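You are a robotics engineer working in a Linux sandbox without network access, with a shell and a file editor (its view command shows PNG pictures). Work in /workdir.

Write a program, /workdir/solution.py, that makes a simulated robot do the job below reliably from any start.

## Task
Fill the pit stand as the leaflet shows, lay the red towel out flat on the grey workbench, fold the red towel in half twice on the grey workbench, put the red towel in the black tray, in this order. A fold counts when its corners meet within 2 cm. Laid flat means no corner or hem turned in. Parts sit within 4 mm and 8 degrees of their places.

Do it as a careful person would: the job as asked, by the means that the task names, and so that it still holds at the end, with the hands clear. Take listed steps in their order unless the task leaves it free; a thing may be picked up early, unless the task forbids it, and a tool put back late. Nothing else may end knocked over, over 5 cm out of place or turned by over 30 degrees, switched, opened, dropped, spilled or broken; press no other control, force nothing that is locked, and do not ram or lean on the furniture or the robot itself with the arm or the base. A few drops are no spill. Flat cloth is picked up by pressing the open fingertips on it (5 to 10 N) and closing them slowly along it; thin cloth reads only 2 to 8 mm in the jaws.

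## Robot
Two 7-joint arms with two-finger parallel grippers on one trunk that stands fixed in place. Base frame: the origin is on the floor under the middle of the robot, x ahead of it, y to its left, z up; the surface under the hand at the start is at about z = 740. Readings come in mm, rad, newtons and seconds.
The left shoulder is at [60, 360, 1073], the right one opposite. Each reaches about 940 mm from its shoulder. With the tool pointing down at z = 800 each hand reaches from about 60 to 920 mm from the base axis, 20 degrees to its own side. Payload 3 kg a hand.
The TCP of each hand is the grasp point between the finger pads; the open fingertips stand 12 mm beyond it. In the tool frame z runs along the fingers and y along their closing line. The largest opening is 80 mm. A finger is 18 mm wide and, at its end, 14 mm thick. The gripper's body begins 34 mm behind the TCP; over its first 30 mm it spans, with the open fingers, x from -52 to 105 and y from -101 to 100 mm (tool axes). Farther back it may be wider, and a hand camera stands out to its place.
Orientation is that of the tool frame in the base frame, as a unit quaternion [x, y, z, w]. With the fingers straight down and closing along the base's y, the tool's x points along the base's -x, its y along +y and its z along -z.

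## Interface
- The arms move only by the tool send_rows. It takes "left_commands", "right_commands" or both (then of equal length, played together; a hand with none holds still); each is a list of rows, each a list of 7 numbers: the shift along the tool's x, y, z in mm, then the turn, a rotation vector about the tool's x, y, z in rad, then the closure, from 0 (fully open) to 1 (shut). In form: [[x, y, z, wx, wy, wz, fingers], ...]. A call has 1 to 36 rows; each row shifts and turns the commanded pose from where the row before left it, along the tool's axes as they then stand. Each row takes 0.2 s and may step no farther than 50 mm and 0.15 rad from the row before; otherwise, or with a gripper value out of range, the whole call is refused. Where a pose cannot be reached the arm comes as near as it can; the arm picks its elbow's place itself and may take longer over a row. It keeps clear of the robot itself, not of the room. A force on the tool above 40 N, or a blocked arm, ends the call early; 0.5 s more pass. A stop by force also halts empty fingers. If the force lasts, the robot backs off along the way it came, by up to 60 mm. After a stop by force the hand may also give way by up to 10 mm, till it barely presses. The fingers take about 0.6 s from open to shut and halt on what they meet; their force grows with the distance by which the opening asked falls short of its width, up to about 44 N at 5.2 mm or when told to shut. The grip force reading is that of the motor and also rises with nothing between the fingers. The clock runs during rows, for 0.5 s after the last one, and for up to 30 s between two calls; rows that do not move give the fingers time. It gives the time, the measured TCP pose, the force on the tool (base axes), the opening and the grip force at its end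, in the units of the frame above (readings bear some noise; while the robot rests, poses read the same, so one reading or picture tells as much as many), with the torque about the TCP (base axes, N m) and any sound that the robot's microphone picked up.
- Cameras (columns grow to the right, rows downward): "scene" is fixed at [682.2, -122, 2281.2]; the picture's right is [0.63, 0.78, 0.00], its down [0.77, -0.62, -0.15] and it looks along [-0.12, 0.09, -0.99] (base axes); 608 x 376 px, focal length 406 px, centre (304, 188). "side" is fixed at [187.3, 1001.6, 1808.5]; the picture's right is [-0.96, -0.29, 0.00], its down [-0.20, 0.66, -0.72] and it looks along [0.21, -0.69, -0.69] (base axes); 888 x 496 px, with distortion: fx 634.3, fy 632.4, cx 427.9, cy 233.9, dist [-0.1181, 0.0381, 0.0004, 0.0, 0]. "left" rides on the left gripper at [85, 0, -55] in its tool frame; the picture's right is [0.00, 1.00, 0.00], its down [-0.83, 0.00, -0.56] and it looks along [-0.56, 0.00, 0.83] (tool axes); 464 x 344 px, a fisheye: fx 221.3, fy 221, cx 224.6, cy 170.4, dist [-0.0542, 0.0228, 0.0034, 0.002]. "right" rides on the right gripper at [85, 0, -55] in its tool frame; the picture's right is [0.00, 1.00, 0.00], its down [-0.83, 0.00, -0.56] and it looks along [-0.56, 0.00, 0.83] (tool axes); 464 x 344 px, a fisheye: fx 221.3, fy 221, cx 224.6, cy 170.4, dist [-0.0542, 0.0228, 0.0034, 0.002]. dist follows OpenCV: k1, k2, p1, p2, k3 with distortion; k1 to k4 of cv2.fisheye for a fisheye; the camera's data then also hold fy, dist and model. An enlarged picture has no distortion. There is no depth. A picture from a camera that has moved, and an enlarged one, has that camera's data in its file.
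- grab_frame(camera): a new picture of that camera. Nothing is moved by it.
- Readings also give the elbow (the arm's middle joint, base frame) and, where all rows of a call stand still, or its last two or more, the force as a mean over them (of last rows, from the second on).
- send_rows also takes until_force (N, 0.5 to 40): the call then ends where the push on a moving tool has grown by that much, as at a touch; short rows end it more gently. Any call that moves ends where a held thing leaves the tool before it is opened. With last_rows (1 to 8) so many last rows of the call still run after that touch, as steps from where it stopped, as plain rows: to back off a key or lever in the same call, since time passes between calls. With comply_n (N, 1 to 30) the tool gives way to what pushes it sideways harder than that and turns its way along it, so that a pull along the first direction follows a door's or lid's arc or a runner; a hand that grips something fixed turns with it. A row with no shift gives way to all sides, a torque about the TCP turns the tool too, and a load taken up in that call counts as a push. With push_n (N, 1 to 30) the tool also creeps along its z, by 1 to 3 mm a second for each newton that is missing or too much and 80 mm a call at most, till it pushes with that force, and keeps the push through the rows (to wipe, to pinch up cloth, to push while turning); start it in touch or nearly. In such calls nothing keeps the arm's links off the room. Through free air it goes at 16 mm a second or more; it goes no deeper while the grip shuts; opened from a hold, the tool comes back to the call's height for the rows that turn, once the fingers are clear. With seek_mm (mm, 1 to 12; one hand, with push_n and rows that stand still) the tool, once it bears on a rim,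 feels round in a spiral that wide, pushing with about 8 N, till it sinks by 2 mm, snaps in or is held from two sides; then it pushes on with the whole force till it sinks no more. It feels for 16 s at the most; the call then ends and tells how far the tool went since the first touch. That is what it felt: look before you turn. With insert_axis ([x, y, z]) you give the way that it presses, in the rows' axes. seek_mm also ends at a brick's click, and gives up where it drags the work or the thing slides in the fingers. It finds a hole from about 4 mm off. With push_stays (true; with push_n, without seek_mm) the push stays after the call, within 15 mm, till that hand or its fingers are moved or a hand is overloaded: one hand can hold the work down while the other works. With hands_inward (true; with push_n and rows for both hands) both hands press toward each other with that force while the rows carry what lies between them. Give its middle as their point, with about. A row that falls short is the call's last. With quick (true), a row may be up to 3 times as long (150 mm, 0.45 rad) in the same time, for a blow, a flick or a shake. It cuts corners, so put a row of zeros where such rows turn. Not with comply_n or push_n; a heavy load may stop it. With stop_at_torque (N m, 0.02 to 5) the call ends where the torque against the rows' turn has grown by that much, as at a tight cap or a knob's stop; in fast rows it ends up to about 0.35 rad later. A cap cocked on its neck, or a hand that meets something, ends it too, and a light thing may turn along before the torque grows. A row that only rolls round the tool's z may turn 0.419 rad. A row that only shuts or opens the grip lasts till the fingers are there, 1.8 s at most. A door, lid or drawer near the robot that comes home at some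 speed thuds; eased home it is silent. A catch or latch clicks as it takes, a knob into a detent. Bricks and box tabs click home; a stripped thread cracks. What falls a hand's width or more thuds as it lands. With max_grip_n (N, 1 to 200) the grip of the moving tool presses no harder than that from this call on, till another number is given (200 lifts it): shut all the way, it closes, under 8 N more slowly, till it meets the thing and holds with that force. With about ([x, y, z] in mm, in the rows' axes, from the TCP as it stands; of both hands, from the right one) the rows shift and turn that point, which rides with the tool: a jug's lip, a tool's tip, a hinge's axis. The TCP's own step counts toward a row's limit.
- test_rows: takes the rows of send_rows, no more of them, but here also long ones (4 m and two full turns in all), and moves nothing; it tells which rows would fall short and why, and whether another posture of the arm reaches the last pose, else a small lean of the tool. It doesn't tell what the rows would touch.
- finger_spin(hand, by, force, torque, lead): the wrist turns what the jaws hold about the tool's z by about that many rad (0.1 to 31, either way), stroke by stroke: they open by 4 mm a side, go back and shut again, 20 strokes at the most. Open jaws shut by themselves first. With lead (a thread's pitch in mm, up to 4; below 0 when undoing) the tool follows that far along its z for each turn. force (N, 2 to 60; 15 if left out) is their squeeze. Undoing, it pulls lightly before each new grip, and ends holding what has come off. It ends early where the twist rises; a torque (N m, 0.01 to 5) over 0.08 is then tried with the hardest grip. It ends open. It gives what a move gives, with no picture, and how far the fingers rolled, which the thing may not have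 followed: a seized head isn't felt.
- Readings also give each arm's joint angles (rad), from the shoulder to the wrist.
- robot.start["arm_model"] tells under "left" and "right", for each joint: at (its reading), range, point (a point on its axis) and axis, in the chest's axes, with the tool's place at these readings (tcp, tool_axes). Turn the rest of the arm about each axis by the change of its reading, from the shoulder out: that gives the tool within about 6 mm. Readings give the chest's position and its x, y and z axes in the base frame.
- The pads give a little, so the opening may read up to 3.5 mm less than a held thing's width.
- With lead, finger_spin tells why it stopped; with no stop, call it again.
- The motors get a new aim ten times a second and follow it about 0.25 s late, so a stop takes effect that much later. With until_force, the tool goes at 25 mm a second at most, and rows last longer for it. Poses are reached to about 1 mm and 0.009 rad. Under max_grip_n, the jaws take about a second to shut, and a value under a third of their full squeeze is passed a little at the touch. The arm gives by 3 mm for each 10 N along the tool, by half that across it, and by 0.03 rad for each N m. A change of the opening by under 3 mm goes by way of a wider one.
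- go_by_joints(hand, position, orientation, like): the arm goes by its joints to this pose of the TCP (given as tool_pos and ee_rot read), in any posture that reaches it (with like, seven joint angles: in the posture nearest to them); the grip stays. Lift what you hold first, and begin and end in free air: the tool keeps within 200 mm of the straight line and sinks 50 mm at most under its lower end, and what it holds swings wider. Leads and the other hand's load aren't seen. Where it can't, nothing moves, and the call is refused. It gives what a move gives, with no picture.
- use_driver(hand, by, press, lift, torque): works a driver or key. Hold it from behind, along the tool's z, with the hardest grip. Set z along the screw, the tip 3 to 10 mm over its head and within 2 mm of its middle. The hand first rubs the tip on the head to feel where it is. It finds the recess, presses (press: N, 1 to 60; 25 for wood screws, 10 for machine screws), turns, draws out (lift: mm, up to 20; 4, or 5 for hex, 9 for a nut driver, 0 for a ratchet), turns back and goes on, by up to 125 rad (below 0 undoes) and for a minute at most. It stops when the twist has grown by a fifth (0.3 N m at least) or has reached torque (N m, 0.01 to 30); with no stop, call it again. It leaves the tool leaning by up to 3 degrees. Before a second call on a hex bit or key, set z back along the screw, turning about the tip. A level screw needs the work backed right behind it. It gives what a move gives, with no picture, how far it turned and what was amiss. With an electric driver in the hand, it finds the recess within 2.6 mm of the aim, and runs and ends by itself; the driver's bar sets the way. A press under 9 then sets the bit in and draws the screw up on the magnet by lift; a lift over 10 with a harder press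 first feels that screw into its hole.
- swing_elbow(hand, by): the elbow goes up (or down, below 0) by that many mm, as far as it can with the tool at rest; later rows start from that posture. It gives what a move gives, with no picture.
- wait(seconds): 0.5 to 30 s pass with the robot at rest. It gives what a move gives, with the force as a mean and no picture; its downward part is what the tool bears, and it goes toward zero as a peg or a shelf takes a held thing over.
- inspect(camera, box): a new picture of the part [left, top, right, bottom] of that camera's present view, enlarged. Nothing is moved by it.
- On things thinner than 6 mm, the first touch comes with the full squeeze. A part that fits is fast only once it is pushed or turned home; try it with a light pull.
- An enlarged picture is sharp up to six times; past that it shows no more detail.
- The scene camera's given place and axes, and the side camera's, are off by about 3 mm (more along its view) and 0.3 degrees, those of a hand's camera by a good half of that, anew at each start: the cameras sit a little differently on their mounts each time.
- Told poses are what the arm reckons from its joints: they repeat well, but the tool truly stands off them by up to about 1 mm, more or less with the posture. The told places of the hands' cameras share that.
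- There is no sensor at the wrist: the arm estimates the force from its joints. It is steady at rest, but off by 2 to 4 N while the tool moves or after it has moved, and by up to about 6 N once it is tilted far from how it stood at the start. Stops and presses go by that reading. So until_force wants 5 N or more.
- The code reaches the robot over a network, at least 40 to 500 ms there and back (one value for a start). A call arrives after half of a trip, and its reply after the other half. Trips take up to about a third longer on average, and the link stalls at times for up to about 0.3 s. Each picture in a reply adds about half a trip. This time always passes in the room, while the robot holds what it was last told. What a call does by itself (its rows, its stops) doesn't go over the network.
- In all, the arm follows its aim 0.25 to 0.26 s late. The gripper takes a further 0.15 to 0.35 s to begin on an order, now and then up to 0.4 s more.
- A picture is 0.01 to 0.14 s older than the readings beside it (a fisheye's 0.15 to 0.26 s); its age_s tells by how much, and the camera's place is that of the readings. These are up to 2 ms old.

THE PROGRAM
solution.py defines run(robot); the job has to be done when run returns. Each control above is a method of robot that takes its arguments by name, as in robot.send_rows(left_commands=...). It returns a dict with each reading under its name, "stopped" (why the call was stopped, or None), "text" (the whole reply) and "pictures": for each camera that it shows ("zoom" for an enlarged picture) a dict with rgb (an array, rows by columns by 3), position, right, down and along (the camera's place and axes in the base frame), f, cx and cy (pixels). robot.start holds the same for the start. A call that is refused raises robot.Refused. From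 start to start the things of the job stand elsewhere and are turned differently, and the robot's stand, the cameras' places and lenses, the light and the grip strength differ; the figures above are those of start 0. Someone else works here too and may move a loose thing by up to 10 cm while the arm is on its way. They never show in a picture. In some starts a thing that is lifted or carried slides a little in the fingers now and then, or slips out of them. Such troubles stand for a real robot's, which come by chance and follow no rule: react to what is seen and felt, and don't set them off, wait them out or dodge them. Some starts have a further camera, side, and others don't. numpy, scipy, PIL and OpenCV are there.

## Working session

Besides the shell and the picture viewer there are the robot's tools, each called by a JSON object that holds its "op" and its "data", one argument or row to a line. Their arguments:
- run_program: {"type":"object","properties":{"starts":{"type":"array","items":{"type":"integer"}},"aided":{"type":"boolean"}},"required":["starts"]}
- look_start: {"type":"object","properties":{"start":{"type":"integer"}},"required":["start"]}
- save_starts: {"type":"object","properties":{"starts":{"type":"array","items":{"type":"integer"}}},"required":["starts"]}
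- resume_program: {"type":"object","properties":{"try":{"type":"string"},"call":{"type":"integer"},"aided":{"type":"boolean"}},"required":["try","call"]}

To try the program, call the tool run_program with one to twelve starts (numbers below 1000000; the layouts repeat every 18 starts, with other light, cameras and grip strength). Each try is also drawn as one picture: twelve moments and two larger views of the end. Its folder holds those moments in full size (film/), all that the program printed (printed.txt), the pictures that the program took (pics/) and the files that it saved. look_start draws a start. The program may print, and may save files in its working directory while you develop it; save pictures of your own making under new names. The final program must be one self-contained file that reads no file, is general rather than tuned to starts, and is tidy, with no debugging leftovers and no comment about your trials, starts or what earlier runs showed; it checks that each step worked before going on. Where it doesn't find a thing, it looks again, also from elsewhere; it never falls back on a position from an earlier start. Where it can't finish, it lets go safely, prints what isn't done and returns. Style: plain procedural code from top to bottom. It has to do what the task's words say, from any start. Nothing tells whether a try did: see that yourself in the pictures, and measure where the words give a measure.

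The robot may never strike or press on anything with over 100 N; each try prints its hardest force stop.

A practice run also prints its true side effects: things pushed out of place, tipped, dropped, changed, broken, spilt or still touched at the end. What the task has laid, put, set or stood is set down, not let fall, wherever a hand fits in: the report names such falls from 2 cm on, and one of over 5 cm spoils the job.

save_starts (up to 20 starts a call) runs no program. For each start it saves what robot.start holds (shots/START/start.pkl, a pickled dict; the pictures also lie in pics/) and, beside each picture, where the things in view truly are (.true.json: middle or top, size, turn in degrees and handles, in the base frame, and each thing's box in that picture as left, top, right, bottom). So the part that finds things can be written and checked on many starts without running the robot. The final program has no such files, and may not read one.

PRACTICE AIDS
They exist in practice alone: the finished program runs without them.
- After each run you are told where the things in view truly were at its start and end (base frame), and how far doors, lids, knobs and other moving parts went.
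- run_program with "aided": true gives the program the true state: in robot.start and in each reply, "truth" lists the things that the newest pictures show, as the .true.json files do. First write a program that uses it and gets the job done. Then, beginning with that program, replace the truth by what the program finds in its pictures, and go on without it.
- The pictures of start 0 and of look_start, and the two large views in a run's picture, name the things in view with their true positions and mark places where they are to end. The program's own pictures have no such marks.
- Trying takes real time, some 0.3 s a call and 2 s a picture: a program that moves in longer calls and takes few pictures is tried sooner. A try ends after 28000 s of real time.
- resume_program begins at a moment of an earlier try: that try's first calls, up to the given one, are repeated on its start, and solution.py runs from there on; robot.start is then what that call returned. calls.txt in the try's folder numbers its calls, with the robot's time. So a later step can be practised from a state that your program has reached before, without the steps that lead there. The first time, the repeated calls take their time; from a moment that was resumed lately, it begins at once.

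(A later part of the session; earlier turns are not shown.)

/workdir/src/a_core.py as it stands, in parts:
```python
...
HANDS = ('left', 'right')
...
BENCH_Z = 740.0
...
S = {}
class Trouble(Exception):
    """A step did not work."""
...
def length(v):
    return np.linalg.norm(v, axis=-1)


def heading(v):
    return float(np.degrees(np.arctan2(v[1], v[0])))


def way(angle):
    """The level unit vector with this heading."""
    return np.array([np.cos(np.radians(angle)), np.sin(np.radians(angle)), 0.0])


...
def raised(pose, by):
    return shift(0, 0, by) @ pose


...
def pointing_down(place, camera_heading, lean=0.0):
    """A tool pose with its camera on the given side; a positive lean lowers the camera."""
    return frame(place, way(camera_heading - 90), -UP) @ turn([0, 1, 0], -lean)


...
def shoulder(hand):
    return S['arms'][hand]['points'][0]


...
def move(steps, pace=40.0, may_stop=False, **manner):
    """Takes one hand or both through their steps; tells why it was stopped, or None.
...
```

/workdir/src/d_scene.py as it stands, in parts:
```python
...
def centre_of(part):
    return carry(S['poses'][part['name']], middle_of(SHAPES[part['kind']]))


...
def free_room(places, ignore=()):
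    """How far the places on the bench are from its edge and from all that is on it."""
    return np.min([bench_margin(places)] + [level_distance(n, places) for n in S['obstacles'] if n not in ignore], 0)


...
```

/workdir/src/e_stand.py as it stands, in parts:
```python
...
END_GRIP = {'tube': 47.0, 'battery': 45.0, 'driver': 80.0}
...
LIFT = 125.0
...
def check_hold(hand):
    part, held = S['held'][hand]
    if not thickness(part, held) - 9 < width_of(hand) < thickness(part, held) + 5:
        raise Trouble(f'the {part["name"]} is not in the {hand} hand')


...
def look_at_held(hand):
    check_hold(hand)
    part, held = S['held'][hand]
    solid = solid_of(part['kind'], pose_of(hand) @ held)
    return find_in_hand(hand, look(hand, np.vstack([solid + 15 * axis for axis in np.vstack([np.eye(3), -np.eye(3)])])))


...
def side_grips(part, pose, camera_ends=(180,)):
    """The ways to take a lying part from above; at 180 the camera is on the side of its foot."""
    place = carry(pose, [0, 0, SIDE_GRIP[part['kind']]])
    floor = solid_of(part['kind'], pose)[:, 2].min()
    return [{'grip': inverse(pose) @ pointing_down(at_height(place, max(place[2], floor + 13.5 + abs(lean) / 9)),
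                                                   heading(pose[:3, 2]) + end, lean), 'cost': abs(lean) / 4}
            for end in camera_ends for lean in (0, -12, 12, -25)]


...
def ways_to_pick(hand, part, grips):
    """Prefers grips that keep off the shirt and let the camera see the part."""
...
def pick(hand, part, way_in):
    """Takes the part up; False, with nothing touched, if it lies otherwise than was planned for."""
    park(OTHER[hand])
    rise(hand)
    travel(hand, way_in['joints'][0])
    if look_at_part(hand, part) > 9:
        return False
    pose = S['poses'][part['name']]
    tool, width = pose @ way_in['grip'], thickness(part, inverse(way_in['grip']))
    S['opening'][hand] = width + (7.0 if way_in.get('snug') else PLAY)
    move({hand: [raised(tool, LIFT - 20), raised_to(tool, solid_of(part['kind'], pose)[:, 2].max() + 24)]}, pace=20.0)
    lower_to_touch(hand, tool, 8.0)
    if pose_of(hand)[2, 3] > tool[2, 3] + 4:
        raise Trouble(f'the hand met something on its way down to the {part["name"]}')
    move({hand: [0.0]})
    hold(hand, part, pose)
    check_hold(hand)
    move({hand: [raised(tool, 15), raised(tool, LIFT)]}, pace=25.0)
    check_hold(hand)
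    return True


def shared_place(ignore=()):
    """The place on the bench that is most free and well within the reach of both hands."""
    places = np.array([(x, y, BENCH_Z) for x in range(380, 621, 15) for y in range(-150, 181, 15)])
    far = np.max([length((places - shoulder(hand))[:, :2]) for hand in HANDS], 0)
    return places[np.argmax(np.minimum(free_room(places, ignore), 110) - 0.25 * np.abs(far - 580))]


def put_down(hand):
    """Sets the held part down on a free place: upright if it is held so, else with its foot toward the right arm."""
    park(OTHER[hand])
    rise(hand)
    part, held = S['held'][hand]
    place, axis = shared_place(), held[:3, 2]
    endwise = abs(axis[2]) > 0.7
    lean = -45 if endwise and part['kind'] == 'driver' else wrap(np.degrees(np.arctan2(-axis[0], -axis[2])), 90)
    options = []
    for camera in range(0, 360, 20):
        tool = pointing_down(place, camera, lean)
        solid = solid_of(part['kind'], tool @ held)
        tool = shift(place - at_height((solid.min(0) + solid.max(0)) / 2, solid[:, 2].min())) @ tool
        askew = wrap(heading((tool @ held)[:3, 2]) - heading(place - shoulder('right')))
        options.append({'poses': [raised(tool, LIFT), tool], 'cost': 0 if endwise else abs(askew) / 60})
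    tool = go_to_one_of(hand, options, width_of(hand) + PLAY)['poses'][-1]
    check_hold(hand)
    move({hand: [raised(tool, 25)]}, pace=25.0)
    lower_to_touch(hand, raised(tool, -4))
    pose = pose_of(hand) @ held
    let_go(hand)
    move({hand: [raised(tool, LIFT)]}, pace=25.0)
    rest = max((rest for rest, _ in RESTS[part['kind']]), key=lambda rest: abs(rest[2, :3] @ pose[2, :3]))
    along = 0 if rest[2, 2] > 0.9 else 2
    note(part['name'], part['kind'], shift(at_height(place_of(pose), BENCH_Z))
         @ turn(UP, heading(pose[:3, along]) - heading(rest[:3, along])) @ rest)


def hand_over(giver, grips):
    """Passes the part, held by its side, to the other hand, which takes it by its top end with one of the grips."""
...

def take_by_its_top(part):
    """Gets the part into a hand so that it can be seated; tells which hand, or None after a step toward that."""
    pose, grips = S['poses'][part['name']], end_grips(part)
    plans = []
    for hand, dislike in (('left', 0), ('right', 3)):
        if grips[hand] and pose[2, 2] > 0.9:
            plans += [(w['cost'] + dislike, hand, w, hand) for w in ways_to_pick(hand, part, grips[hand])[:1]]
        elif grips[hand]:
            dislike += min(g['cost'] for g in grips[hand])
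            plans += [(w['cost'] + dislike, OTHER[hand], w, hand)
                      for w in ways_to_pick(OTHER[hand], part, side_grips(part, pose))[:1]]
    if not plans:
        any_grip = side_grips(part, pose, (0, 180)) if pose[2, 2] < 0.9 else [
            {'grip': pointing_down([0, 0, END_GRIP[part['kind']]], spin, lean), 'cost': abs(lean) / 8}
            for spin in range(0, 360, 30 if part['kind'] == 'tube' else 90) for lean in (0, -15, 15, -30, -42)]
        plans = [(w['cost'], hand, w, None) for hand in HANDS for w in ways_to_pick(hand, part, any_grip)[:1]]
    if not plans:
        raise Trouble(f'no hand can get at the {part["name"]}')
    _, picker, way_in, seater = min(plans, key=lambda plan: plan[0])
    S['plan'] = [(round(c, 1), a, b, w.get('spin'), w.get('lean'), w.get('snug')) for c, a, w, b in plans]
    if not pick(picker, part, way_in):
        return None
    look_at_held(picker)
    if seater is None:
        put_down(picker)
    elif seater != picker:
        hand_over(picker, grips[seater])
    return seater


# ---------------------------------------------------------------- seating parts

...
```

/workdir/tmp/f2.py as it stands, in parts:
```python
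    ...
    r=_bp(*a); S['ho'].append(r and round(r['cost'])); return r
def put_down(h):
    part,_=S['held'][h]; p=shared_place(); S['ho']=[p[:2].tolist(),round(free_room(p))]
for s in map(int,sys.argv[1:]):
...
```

```bash
cd /workdir && python3 - <<'E'
s=open('src/e_stand.py').read()
s=s.replace("""heading(pose[:3, 2]) + end, lean), 'cost': abs(lean) / 4}
            for end in camera_ends for lean in (0, -12, 12, -25)]""","""heading(pose[:3, 2]) + end, lean), 'cost': abs(lean - 9) / 6}
            for end in camera_ends for lean in (15, 0, -12, -25)]""")
s=s.replace('''def put_down(hand):
    """Sets the held part down on a free place: upright if it is held so, else with its foot toward the right arm."""''','''def spare_place(away_from):
    """A free place, within the left hand's reach, where a part is in nobody's way."""
    places = np.array([(x, y, BENCH_Z) for x in range(330, 720, 15) for y in range(-150, 620, 15)])
    apart = np.minimum(length((places - away_from)[:, :2]), length(places - shared_place()))
    reach = length((places - shoulder('left'))[:, :2])
    return places[np.argmax(3 * np.minimum(free_room(places), 70) + np.minimum(apart, 220) - 0.2 * np.abs(reach - 500))]


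def put_down(hand, place):
    """Sets the held part down: upright if it is held so, else with its foot toward the right arm."""''')
s=s.replace("    place, axis = shared_place(), held[:3, 2]\n","    axis = held[:3, 2]\n").replace("def shared_place(ignore=()):","def shared_place():").replace("free_room(places, ignore), 110)","free_room(places), 110)")
a=s.index("    if not plans:\n        any_grip"); b=s.index("# ---------------------------------------------------------------- seating")
s=s[:a]+'''    if not plans:
        make_room_for(part)
        return None
    _, picker, way_in, seater = min(plans, key=lambda plan: plan[0])
    S['plan'] = [(round(c, 1), a, b, w.get('spin'), w.get('lean'), w.get('snug')) for c, a, w, b in plans]
    if not pick(picker, part, way_in):
        return None
    if seater != picker:
        hand_over(picker, grips[seater])
    return seater


'''+s[b:]
s=s.replace('''def take_by_its_top(part):''','''def make_room_for(part):
    """Moves the part to where both hands get at it, or else moves the loose part that stands nearest to it."""
    others = [p for p in S['parts'] if not p['seated'] and p is not part and p['name'] in S['poses']]
    others.sort(key=lambda p: length(centre_of(p) - centre_of(part)) - 5 * centre_of(p)[2])
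    for moved in [part] + others[:2]:
        pose, kind = S['poses'][moved['name']], moved['kind']
        grips = side_grips(moved, pose, (0, 180)) if pose[2, 2] < 0.9 else [
            {'grip': pointing_down([0, 0, END_GRIP[kind]], spin, lean), 'cost': abs(lean) / 8}
            for spin in range(0, 360, 30 if kind == 'tube' else 90) for lean in (0, -15, 15, -30, -42)]
        plans = [(w['cost'], hand, w) for hand in HANDS for w in ways_to_pick(hand, moved, grips)[:1]]
        if plans:
            _, hand, way_in = min(plans, key=lambda plan: plan[0])
            S['plan'] = [(round(c, 1), a, None, moved['name'], w.get('lean'), w.get('snug')) for c, a, w in plans]
            if pick(hand, moved, way_in):
                put_down(hand, shared_place() if moved is part else spare_place(centre_of(part)))
            return
    raise Trouble(f'no hand can get at the {part["name"]}')


def take_by_its_top(part):''')
s=s.replace("""    move({hand: [raised(tool, 15), raised(tool, LIFT)]}, pace=25.0)
    check_hold(hand)
""","""    move({hand: [raised(tool, 15), raised(tool, LIFT)]}, pace=25.0)
    look_at_held(hand)
""").replace("        put_down(hand)\n","        put_down(hand, shared_place())\n")
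open('src/e_stand.py','w').write(s)
E
sed -i 's/^def put_down(h):/def put_down(h,p):/; s/p=shared_place(); S/S/; s/else str(S\[.ho.\]\[1\]))/else str(S["ho"]))/' tmp/f2.py
export OMP_NUM_THREADS=1; (python3 tmp/f2.py 12 > tmp/o1 & python3 tmp/f2.py 15 > tmp/o2; wait; cat tmp/o1 tmp/o2); ./mk a_core b_cam c_fit d_scene e_stand dev x1
```

```text
12 |4 l>l 0/0 |4 l>l 75/0 |4 l>l 75/0 |5 l>l 180/12 !!there is no way to pass the black battery for hole 5 from hand to hand |10 r>l 0 |9 l>r 5 |9 l>r 5 |7 r>l 6 |11 l>r 8 |16 l>r 12 20s
Traceback (most recent call last):
  File "/workdir/tmp/f2.py", line 16, in <module>
    try: take_by_its_top(p)
         ~~~~~~~~~~~~~~~^^^
  File "e_stand", line 264, in take_by_its_top
KeyError: 'black battery for hole 4'
```

{"op": "run_program", "data": {
  "starts": [36],
  "aided": true
}}

```text
start 36: the program ran to its end; ended at 162 s after 108 calls; force stops 0; side effects: pit pack is still touched; picture: runs/016_start36/film.png
truly, at the start (base frame, mm): pit stand middle [379.0, 261.0, 751.0], turned -93.0 degrees; red oil tube middle [669.0, 347.0, 785.0], turned -147.0 degrees; yellow oil tube middle [491.0, 424.0, 779.0], turned -97.0 degrees; green oil tube middle [648.0, 21.0, 779.0], turned -144.0 degrees; hard case battery middle [595.0, -4.0, 769.0], turned 101.0 degrees; hard case battery middle [709.0, 110.0, 769.0], turned 22.0 degrees; purple nut driver middle [546.0, 240.0, 754.0], turned -90.0 degrees; orange nut driver middle [546.0, 336.0, 754.0], turned -90.0 degrees; teal nut driver middle [546.0, 144.0, 754.0], turned -90.0 degrees; pink nut driver middle [546.0, 288.0, 754.0], turned -90.0 degrees; silver nut driver middle [546.0, 192.0, 754.0], turned -90.0 degrees; red towel middle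 [719.0, -340.0, 758.0], its own corners [[694.0, -332.0, 743.0], [641.0, -429.0, 743.0], [859.0, -381.0, 744.0], [698.0, -188.0, 744.0]], 38% lying open; grey workbench top [720.0, -10.0, 740.0], turned 90.0 degrees; towel tray top [439.0, -352.0, 744.0], turned -89.0 degrees; pit kit board middle [580.0, 240.0, 743.0], turned -90.0 degrees; black tray middle [439.0, -352.0, 755.0], turned -89.0 degrees
truly, at the end (base frame, mm): pit stand middle [379.0, 261.0, 751.0], turned -93.0 degrees; red oil tube middle [408.0, 338.0, 784.0], turned -93.0 degrees; yellow oil tube middle [407.0, 296.0, 784.0], turned -157.0 degrees; green oil tube middle [405.0, 253.0, 784.0], turned -60.0 degrees; hard case battery middle [400.0, 225.0, 957.0], turned 87.0 degrees; hard case battery middle [709.0, 110.0, 769.0], turned 22.0 degrees; purple nut driver middle [546.0, 240.0, 754.0], turned -90.0 degrees; orange nut driver middle [546.0, 336.0, 754.0], turned -90.0 degrees; teal nut driver middle [546.0, 144.0, 754.0], turned -90.0 degrees; pink nut driver middle [546.0, 288.0, 754.0], turned -90.0 degrees; silver nut driver middle [546.0, 192.0, 754.0], turned -90.0 degrees; red towel middle [719.0, -340.0, 758.0], its own corners [[694.0, -332.0, 743.0], [641.0, -429.0, 743.0], [859.0, -381.0, 744.0], [698.0, -188.0, 744.0]], 38% lying open; grey workbench top [720.0, -10.0, 740.0], turned 90.0 degrees; towel tray top [439.0, -352.0, 744.0], turned -89.0 degrees; pit kit board middle [580.0, 240.0, 743.0], turned -90.0 degrees; black tray middle [439.0, -352.0, 755.0], turned -89.0 degrees
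Trouble('the left hand cannot reach [488.  -0. 743.]')
```

```bash
cd /workdir; grep -v ' view ' runs/016_start36/log.txt | cut -c1-230 | tail -n +11 | head -70
```

```text
  43.9 #14 PART red tube for hole 1
  43.9 #14 plan [(np.float64(4.3), 'left', 'left', 120, 0, None)]
  51.0 #17 find red tube for hole 1 left 1.00 (array([670.7, 347.8, 785. ]), array([0., 0., 1.]))
  59.2 #22 held left [0.94, 0.94, 0.94, 0.94] w 24.1 [ 1.9  1.3 44.6] [  0.1   0.3 -57.3]
  61.9 #24 held left [0.94, 0.94, 0.94, 0.94] w 24.1 [ 2.7  1.  44.4] [  0.    0.5 -57.3]
  64.8 #27 line_up [-0.96, -0.27, -0.58] ang 0.1 share 0.98 [0.97, 0.97, 0.97, 0.97] stand [377.5 262.7 743.5] held [ 2.2  0.9 44.2] [  0.2   0.3 -57.3]
  66.0 #29 line_up [-0.48, 0.73, -0.64] ang 0.1 share 0.98 [0.97, 0.97, 0.97, 0.97] stand [377.7 262.8 743.6] held [ 2.   1.1 44.3] [  0.2   0.3 -57.3]
  67.2 #31 line_up [0.84, 0.26, 0.34] ang 0.4 share 0.98 [0.97, 0.97, 0.97, 0.97] stand [377.9 262.9 743.3] held [ 2.   1.4 44.3] [  0.1   0.2 -57.3]
  68.4 #33 line_up [-0.0, -0.74, -0.63] ang 0.2 share 0.98 [0.97, 0.97, 0.97, 0.97] stand [377.6 262.7 743.4] held [ 2.2  0.9 44.2] [  0.3   0.4 -57.3]
  69.7 #35 line_up [-0.63, -0.13, 0.57] ang 0.4 share 0.98 [0.97, 0.97, 0.97, 0.97] stand [377.8 262.7 743.5] held [ 2.1  1.2 44.4] [  0.2   0.3 -57.3]
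  72.8 #36   >> send_rows stopped in row 10 (left hand): the force on the tool changed by as much as was asked; the commanded pose now lies on the row's line, as far along as the tool got
  72.8 #36 inserted 0.7279283305684885 [-1.1  0.1  0.4] 24.1
  76.0 #39 PART yellow tube for hole 2
  76.0 #39 plan [(np.float64(4.1), 'left', 'left', 180, 0, None)]
  81.8 #42 find yellow tube for hole 2 left 0.96 (array([491.2, 426.1, 779. ]), array([0., 0., 1.]))
  90.0 #47 held left [0.9, 0.9, 0.9, 0.9] w 24.1 [ 1.8  1.  44. ] [  0.7   0.3 -57.3]
  92.2 #49 held left [0.95, 0.95, 0.95, 0.95] w 24.1 [ 1.8  1.9 44.3] [  0.8   0.2 -57.3]
  95.1 #52 line_up [-0.55, 0.33, -0.8] ang 0.3 share 0.98 [0.95, 0.95, 0.95, 0.95] stand [380.  263.  743.4] held [ 2.2  1.7 44. ] [  0.8   0.4 -57.3]
  96.3 #54 line_up [0.53, 0.06, 0.25] ang 0.2 share 0.98 [0.94, 0.94, 0.95, 0.94] stand [380.1 262.8 743.5] held [ 1.9  1.8 44.2] [  0.8   0.4 -57.3]
  97.5 #56 line_up [-0.4, 0.48, 0.19] ang 0.2 share 0.98 [0.95, 0.95, 0.95, 0.95] stand [380.1 262.8 743.5] held [ 2.1  1.8 43.8] [  0.9   0.4 -57.3]
  98.7 #58 line_up [-0.02, -0.92, -0.94] ang 0.3 share 0.98 [0.95, 0.95, 0.95, 0.95] stand [380.4 262.4 742.7] held [ 2.   1.8 44.4] [  0.9   0.4 -57.3]
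  99.8 #60 line_up [0.29, 0.62, 1.12] ang 0.2 share 0.98 [0.95, 0.95, 0.95, 0.95] stand [380.1 263.  743.6] held [ 1.9  1.9 44.2] [  0.8   0.4 -57.3]
 102.9 #61   >> send_rows stopped in row 10 (left hand): the force on the tool changed by as much as was asked; the commanded pose now lies on the row's line, as far along as the tool got
 102.9 #61 inserted 0.780571400639019 [-0.8  2.4  1.6] 24.1
 106.1 #64 PART green tube for hole 3
 106.1 #64 plan [(np.float64(4.2), 'left', 'left', 30, 0, None), (np.float64(7.0), 'right', 'right', 195, 0, None)]
 113.1 #67 find green tube for hole 3 left 0.93 (array([649.7,  18.3, 779. ]), array([0., 0., 1.]))
 121.2 #72 held left [0.93, 0.93, 0.93, 0.93] w 24.1 [ 1.5  2.7 44.2] [  0.   -0.1 -57.3]
 124.4 #74 held left [0.96, 0.96, 0.96, 0.96] w 24.1 [ 0.2  1.3 44.6] [  0.2  -0.2 -57.3]
 127.2 #77 line_up [-1.07, -0.27, -0.64] ang 0.0 share 0.97 [0.96, 0.96, 0.96, 0.96] stand [380.5 262.5 743.9] held [ 0.5  1.9 44.4] [  0.   -0.  -57.3]
 128.4 #79 line_up [0.83, 0.16, -0.75] ang 0.0 share 0.97 [0.95, 0.95, 0.95, 0.96] stand [381.  263.1 743.4] held [ 0.8  2.5 44.5] [  0.1   0.  -57.3]
 129.6 #81 line_up [-0.63, 0.19, 0.71] ang 0.1 share 0.98 [0.96, 0.96, 0.96, 0.96] stand [380.5 262.4 743.5] held [-0.   2.  44.7] [  0.   -0.  -57.3]
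 130.8 #83 line_up [0.19, -0.13, -0.52] ang 0.0 share 0.98 [0.96, 0.96, 0.96, 0.96] stand [380.4 262.8 743.3] held [ 0.5  1.9 44.5] [  0.1  -0.  -57.3]
 133.8 #84   >> send_rows stopped in row 10 (left hand): the force on the tool changed by as much as was asked; the commanded pose now lies on the row's line, as far along as the tool got
 133.8 #84 inserted 0.7211526053592934 [-0.1  0.4  3.2] 24.1
 137.0 #87 PART black battery for hole 4
 137.0 #87 plan [(np.float64(5.1), 'left', 'left', 0, -12, None), (np.float64(7.9), 'right', 'right', 180, 12, None)]
 141.0 #90 find black battery for hole 4 left 1.02 (array([598.7,  -5.7, 769. ]), array([0., 0., 1.]))
 149.2 #95 held left [0.96, 0.96, 0.96, 0.96] w 32.7 [-6.9  2.3 42.7] [ 10.3  -0.5 -56.4]
 152.1 #97 held left [0.96, 0.96, 0.96, 0.96] w 32.7 [-6.9  2.4 42.8] [ 10.2  -0.8 -56.4]
 154.9 #100 line_up [-2.77, 12.28, -26.57] ang 40.7 share 0.92 [0.94, 0.94, 0.73, 0.99] stand [381.5 261.8 745. ] held [-12.6   5.4  14.1] [ 44.2  -0.2 -36.4]
 157.2 #102 line_up [-0.55, 9.76, -7.97] ang 1.7 share 0.79 [0.9, 0.99, 0.98, 0.98] stand [380.6 258.9 746.7] held [-13.1   4.   13.2] [ 44.4   0.  -36.3]
 158.5 #104 line_up [-1.98, 1.69, -8.62] ang 3.5 share 0.82 [0.98, 0.76, 0.76, 0.98] stand [381.3 257.3 745.1] held [-11.7   4.2   4.8] [ 46.2  -0.1 -34. ]
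 159.7 #106 TROUBLE the stand is not seen under the part
 159.7 #106 PART black battery for hole 4
 162.5 #108 TROUBLE the left hand cannot reach [488.  -0. 743.]
 162.5 #108 PART black battery for hole 4
 162.5 #108 TROUBLE the left hand cannot reach [488.  -0. 743.]
 162.5 #108 PART black battery for hole 4
 162.5 #108 TROUBLE the left hand cannot reach [488.  -0. 743.]
 162.5 #108 PART black battery for hole 4
 162.5 #108 TROUBLE the left hand cannot reach [488.  -0. 743.]
 162.5 #108 PART black battery for hole 4
 162.5 #108 TROUBLE the left hand cannot reach [488.  -0. 743.]
 162.5 #108 Traceback (most recent call last):
  File "solution.py", line 1481, in run
    survey(); fill_stand()
              ~~~~~~~~~~^^
  File "solution.py", line 1443, in fill_stand
    seat_part(part)
    ~~~~~~~~~^^^^^^
  File "solution.py", line 1417, in seat_part
    free_hands()
    ~~~~~~~~~~^^
  File "solution.py", line 1407, in free_hands
    put_down(hand, shared_place())
    ~~~~~~~~^^^^^^^^^^^^^^^^^^^^^^
  File "solution.py", line 1214, in put_down
    tool = go_to_one_of(hand, options, width_of(hand) + PLAY)['poses'][-1]
           ~~~~~~~~~~~~^^^^^^^^^^^^^^^^^^^^^^^^^^^^^^^^^^^^^^
```

```bash
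cd /workdir && ls && cat mk && wc -l src/*.py && ls runs tmp
```

```text
__pycache__
mk
pics
runs
shots
solution.py
src
start0
tmp
#!/bin/bash
cd /workdir; : > solution.py; for p in "$@"; do cat src/$p.py >> solution.py; done; python3 -m py_compile solution.py
  470 src/a_core.py
   92 src/b_cam.py
  232 src/c_fit.py
  225 src/d_scene.py
   31 src/dev.py
  426 src/e_stand.py
  106 src/x0.py
    6 src/x1.py
 1588 total
runs:
002_start10
003_start1
003_start12
003_start15
003_start3
003_start35
004_start3
005_start3
006_start3
007_start3
008_start10
008_start3
008_start5
009_start3
010_start3
011_start3
012_start1
013_start12
013_start15
014_start18
015_start19
015_start20
015_start21
015_start22
015_start23
015_start24
015_start27
015_start28
015_start30
015_start32
015_start33
015_start34
016_start36

tmp:
f1.py
f2.py
fits0.pkl
fits7.pkl
kin.py
lib.py
m1.py
m2.py
m3.py
m4.py
m5.py
m6.py
m7.py
mont.py
o1
o2
ortho.py
s1.py
s2.py
scenes0.png
scenes1.png
t1.py
truth.py
```

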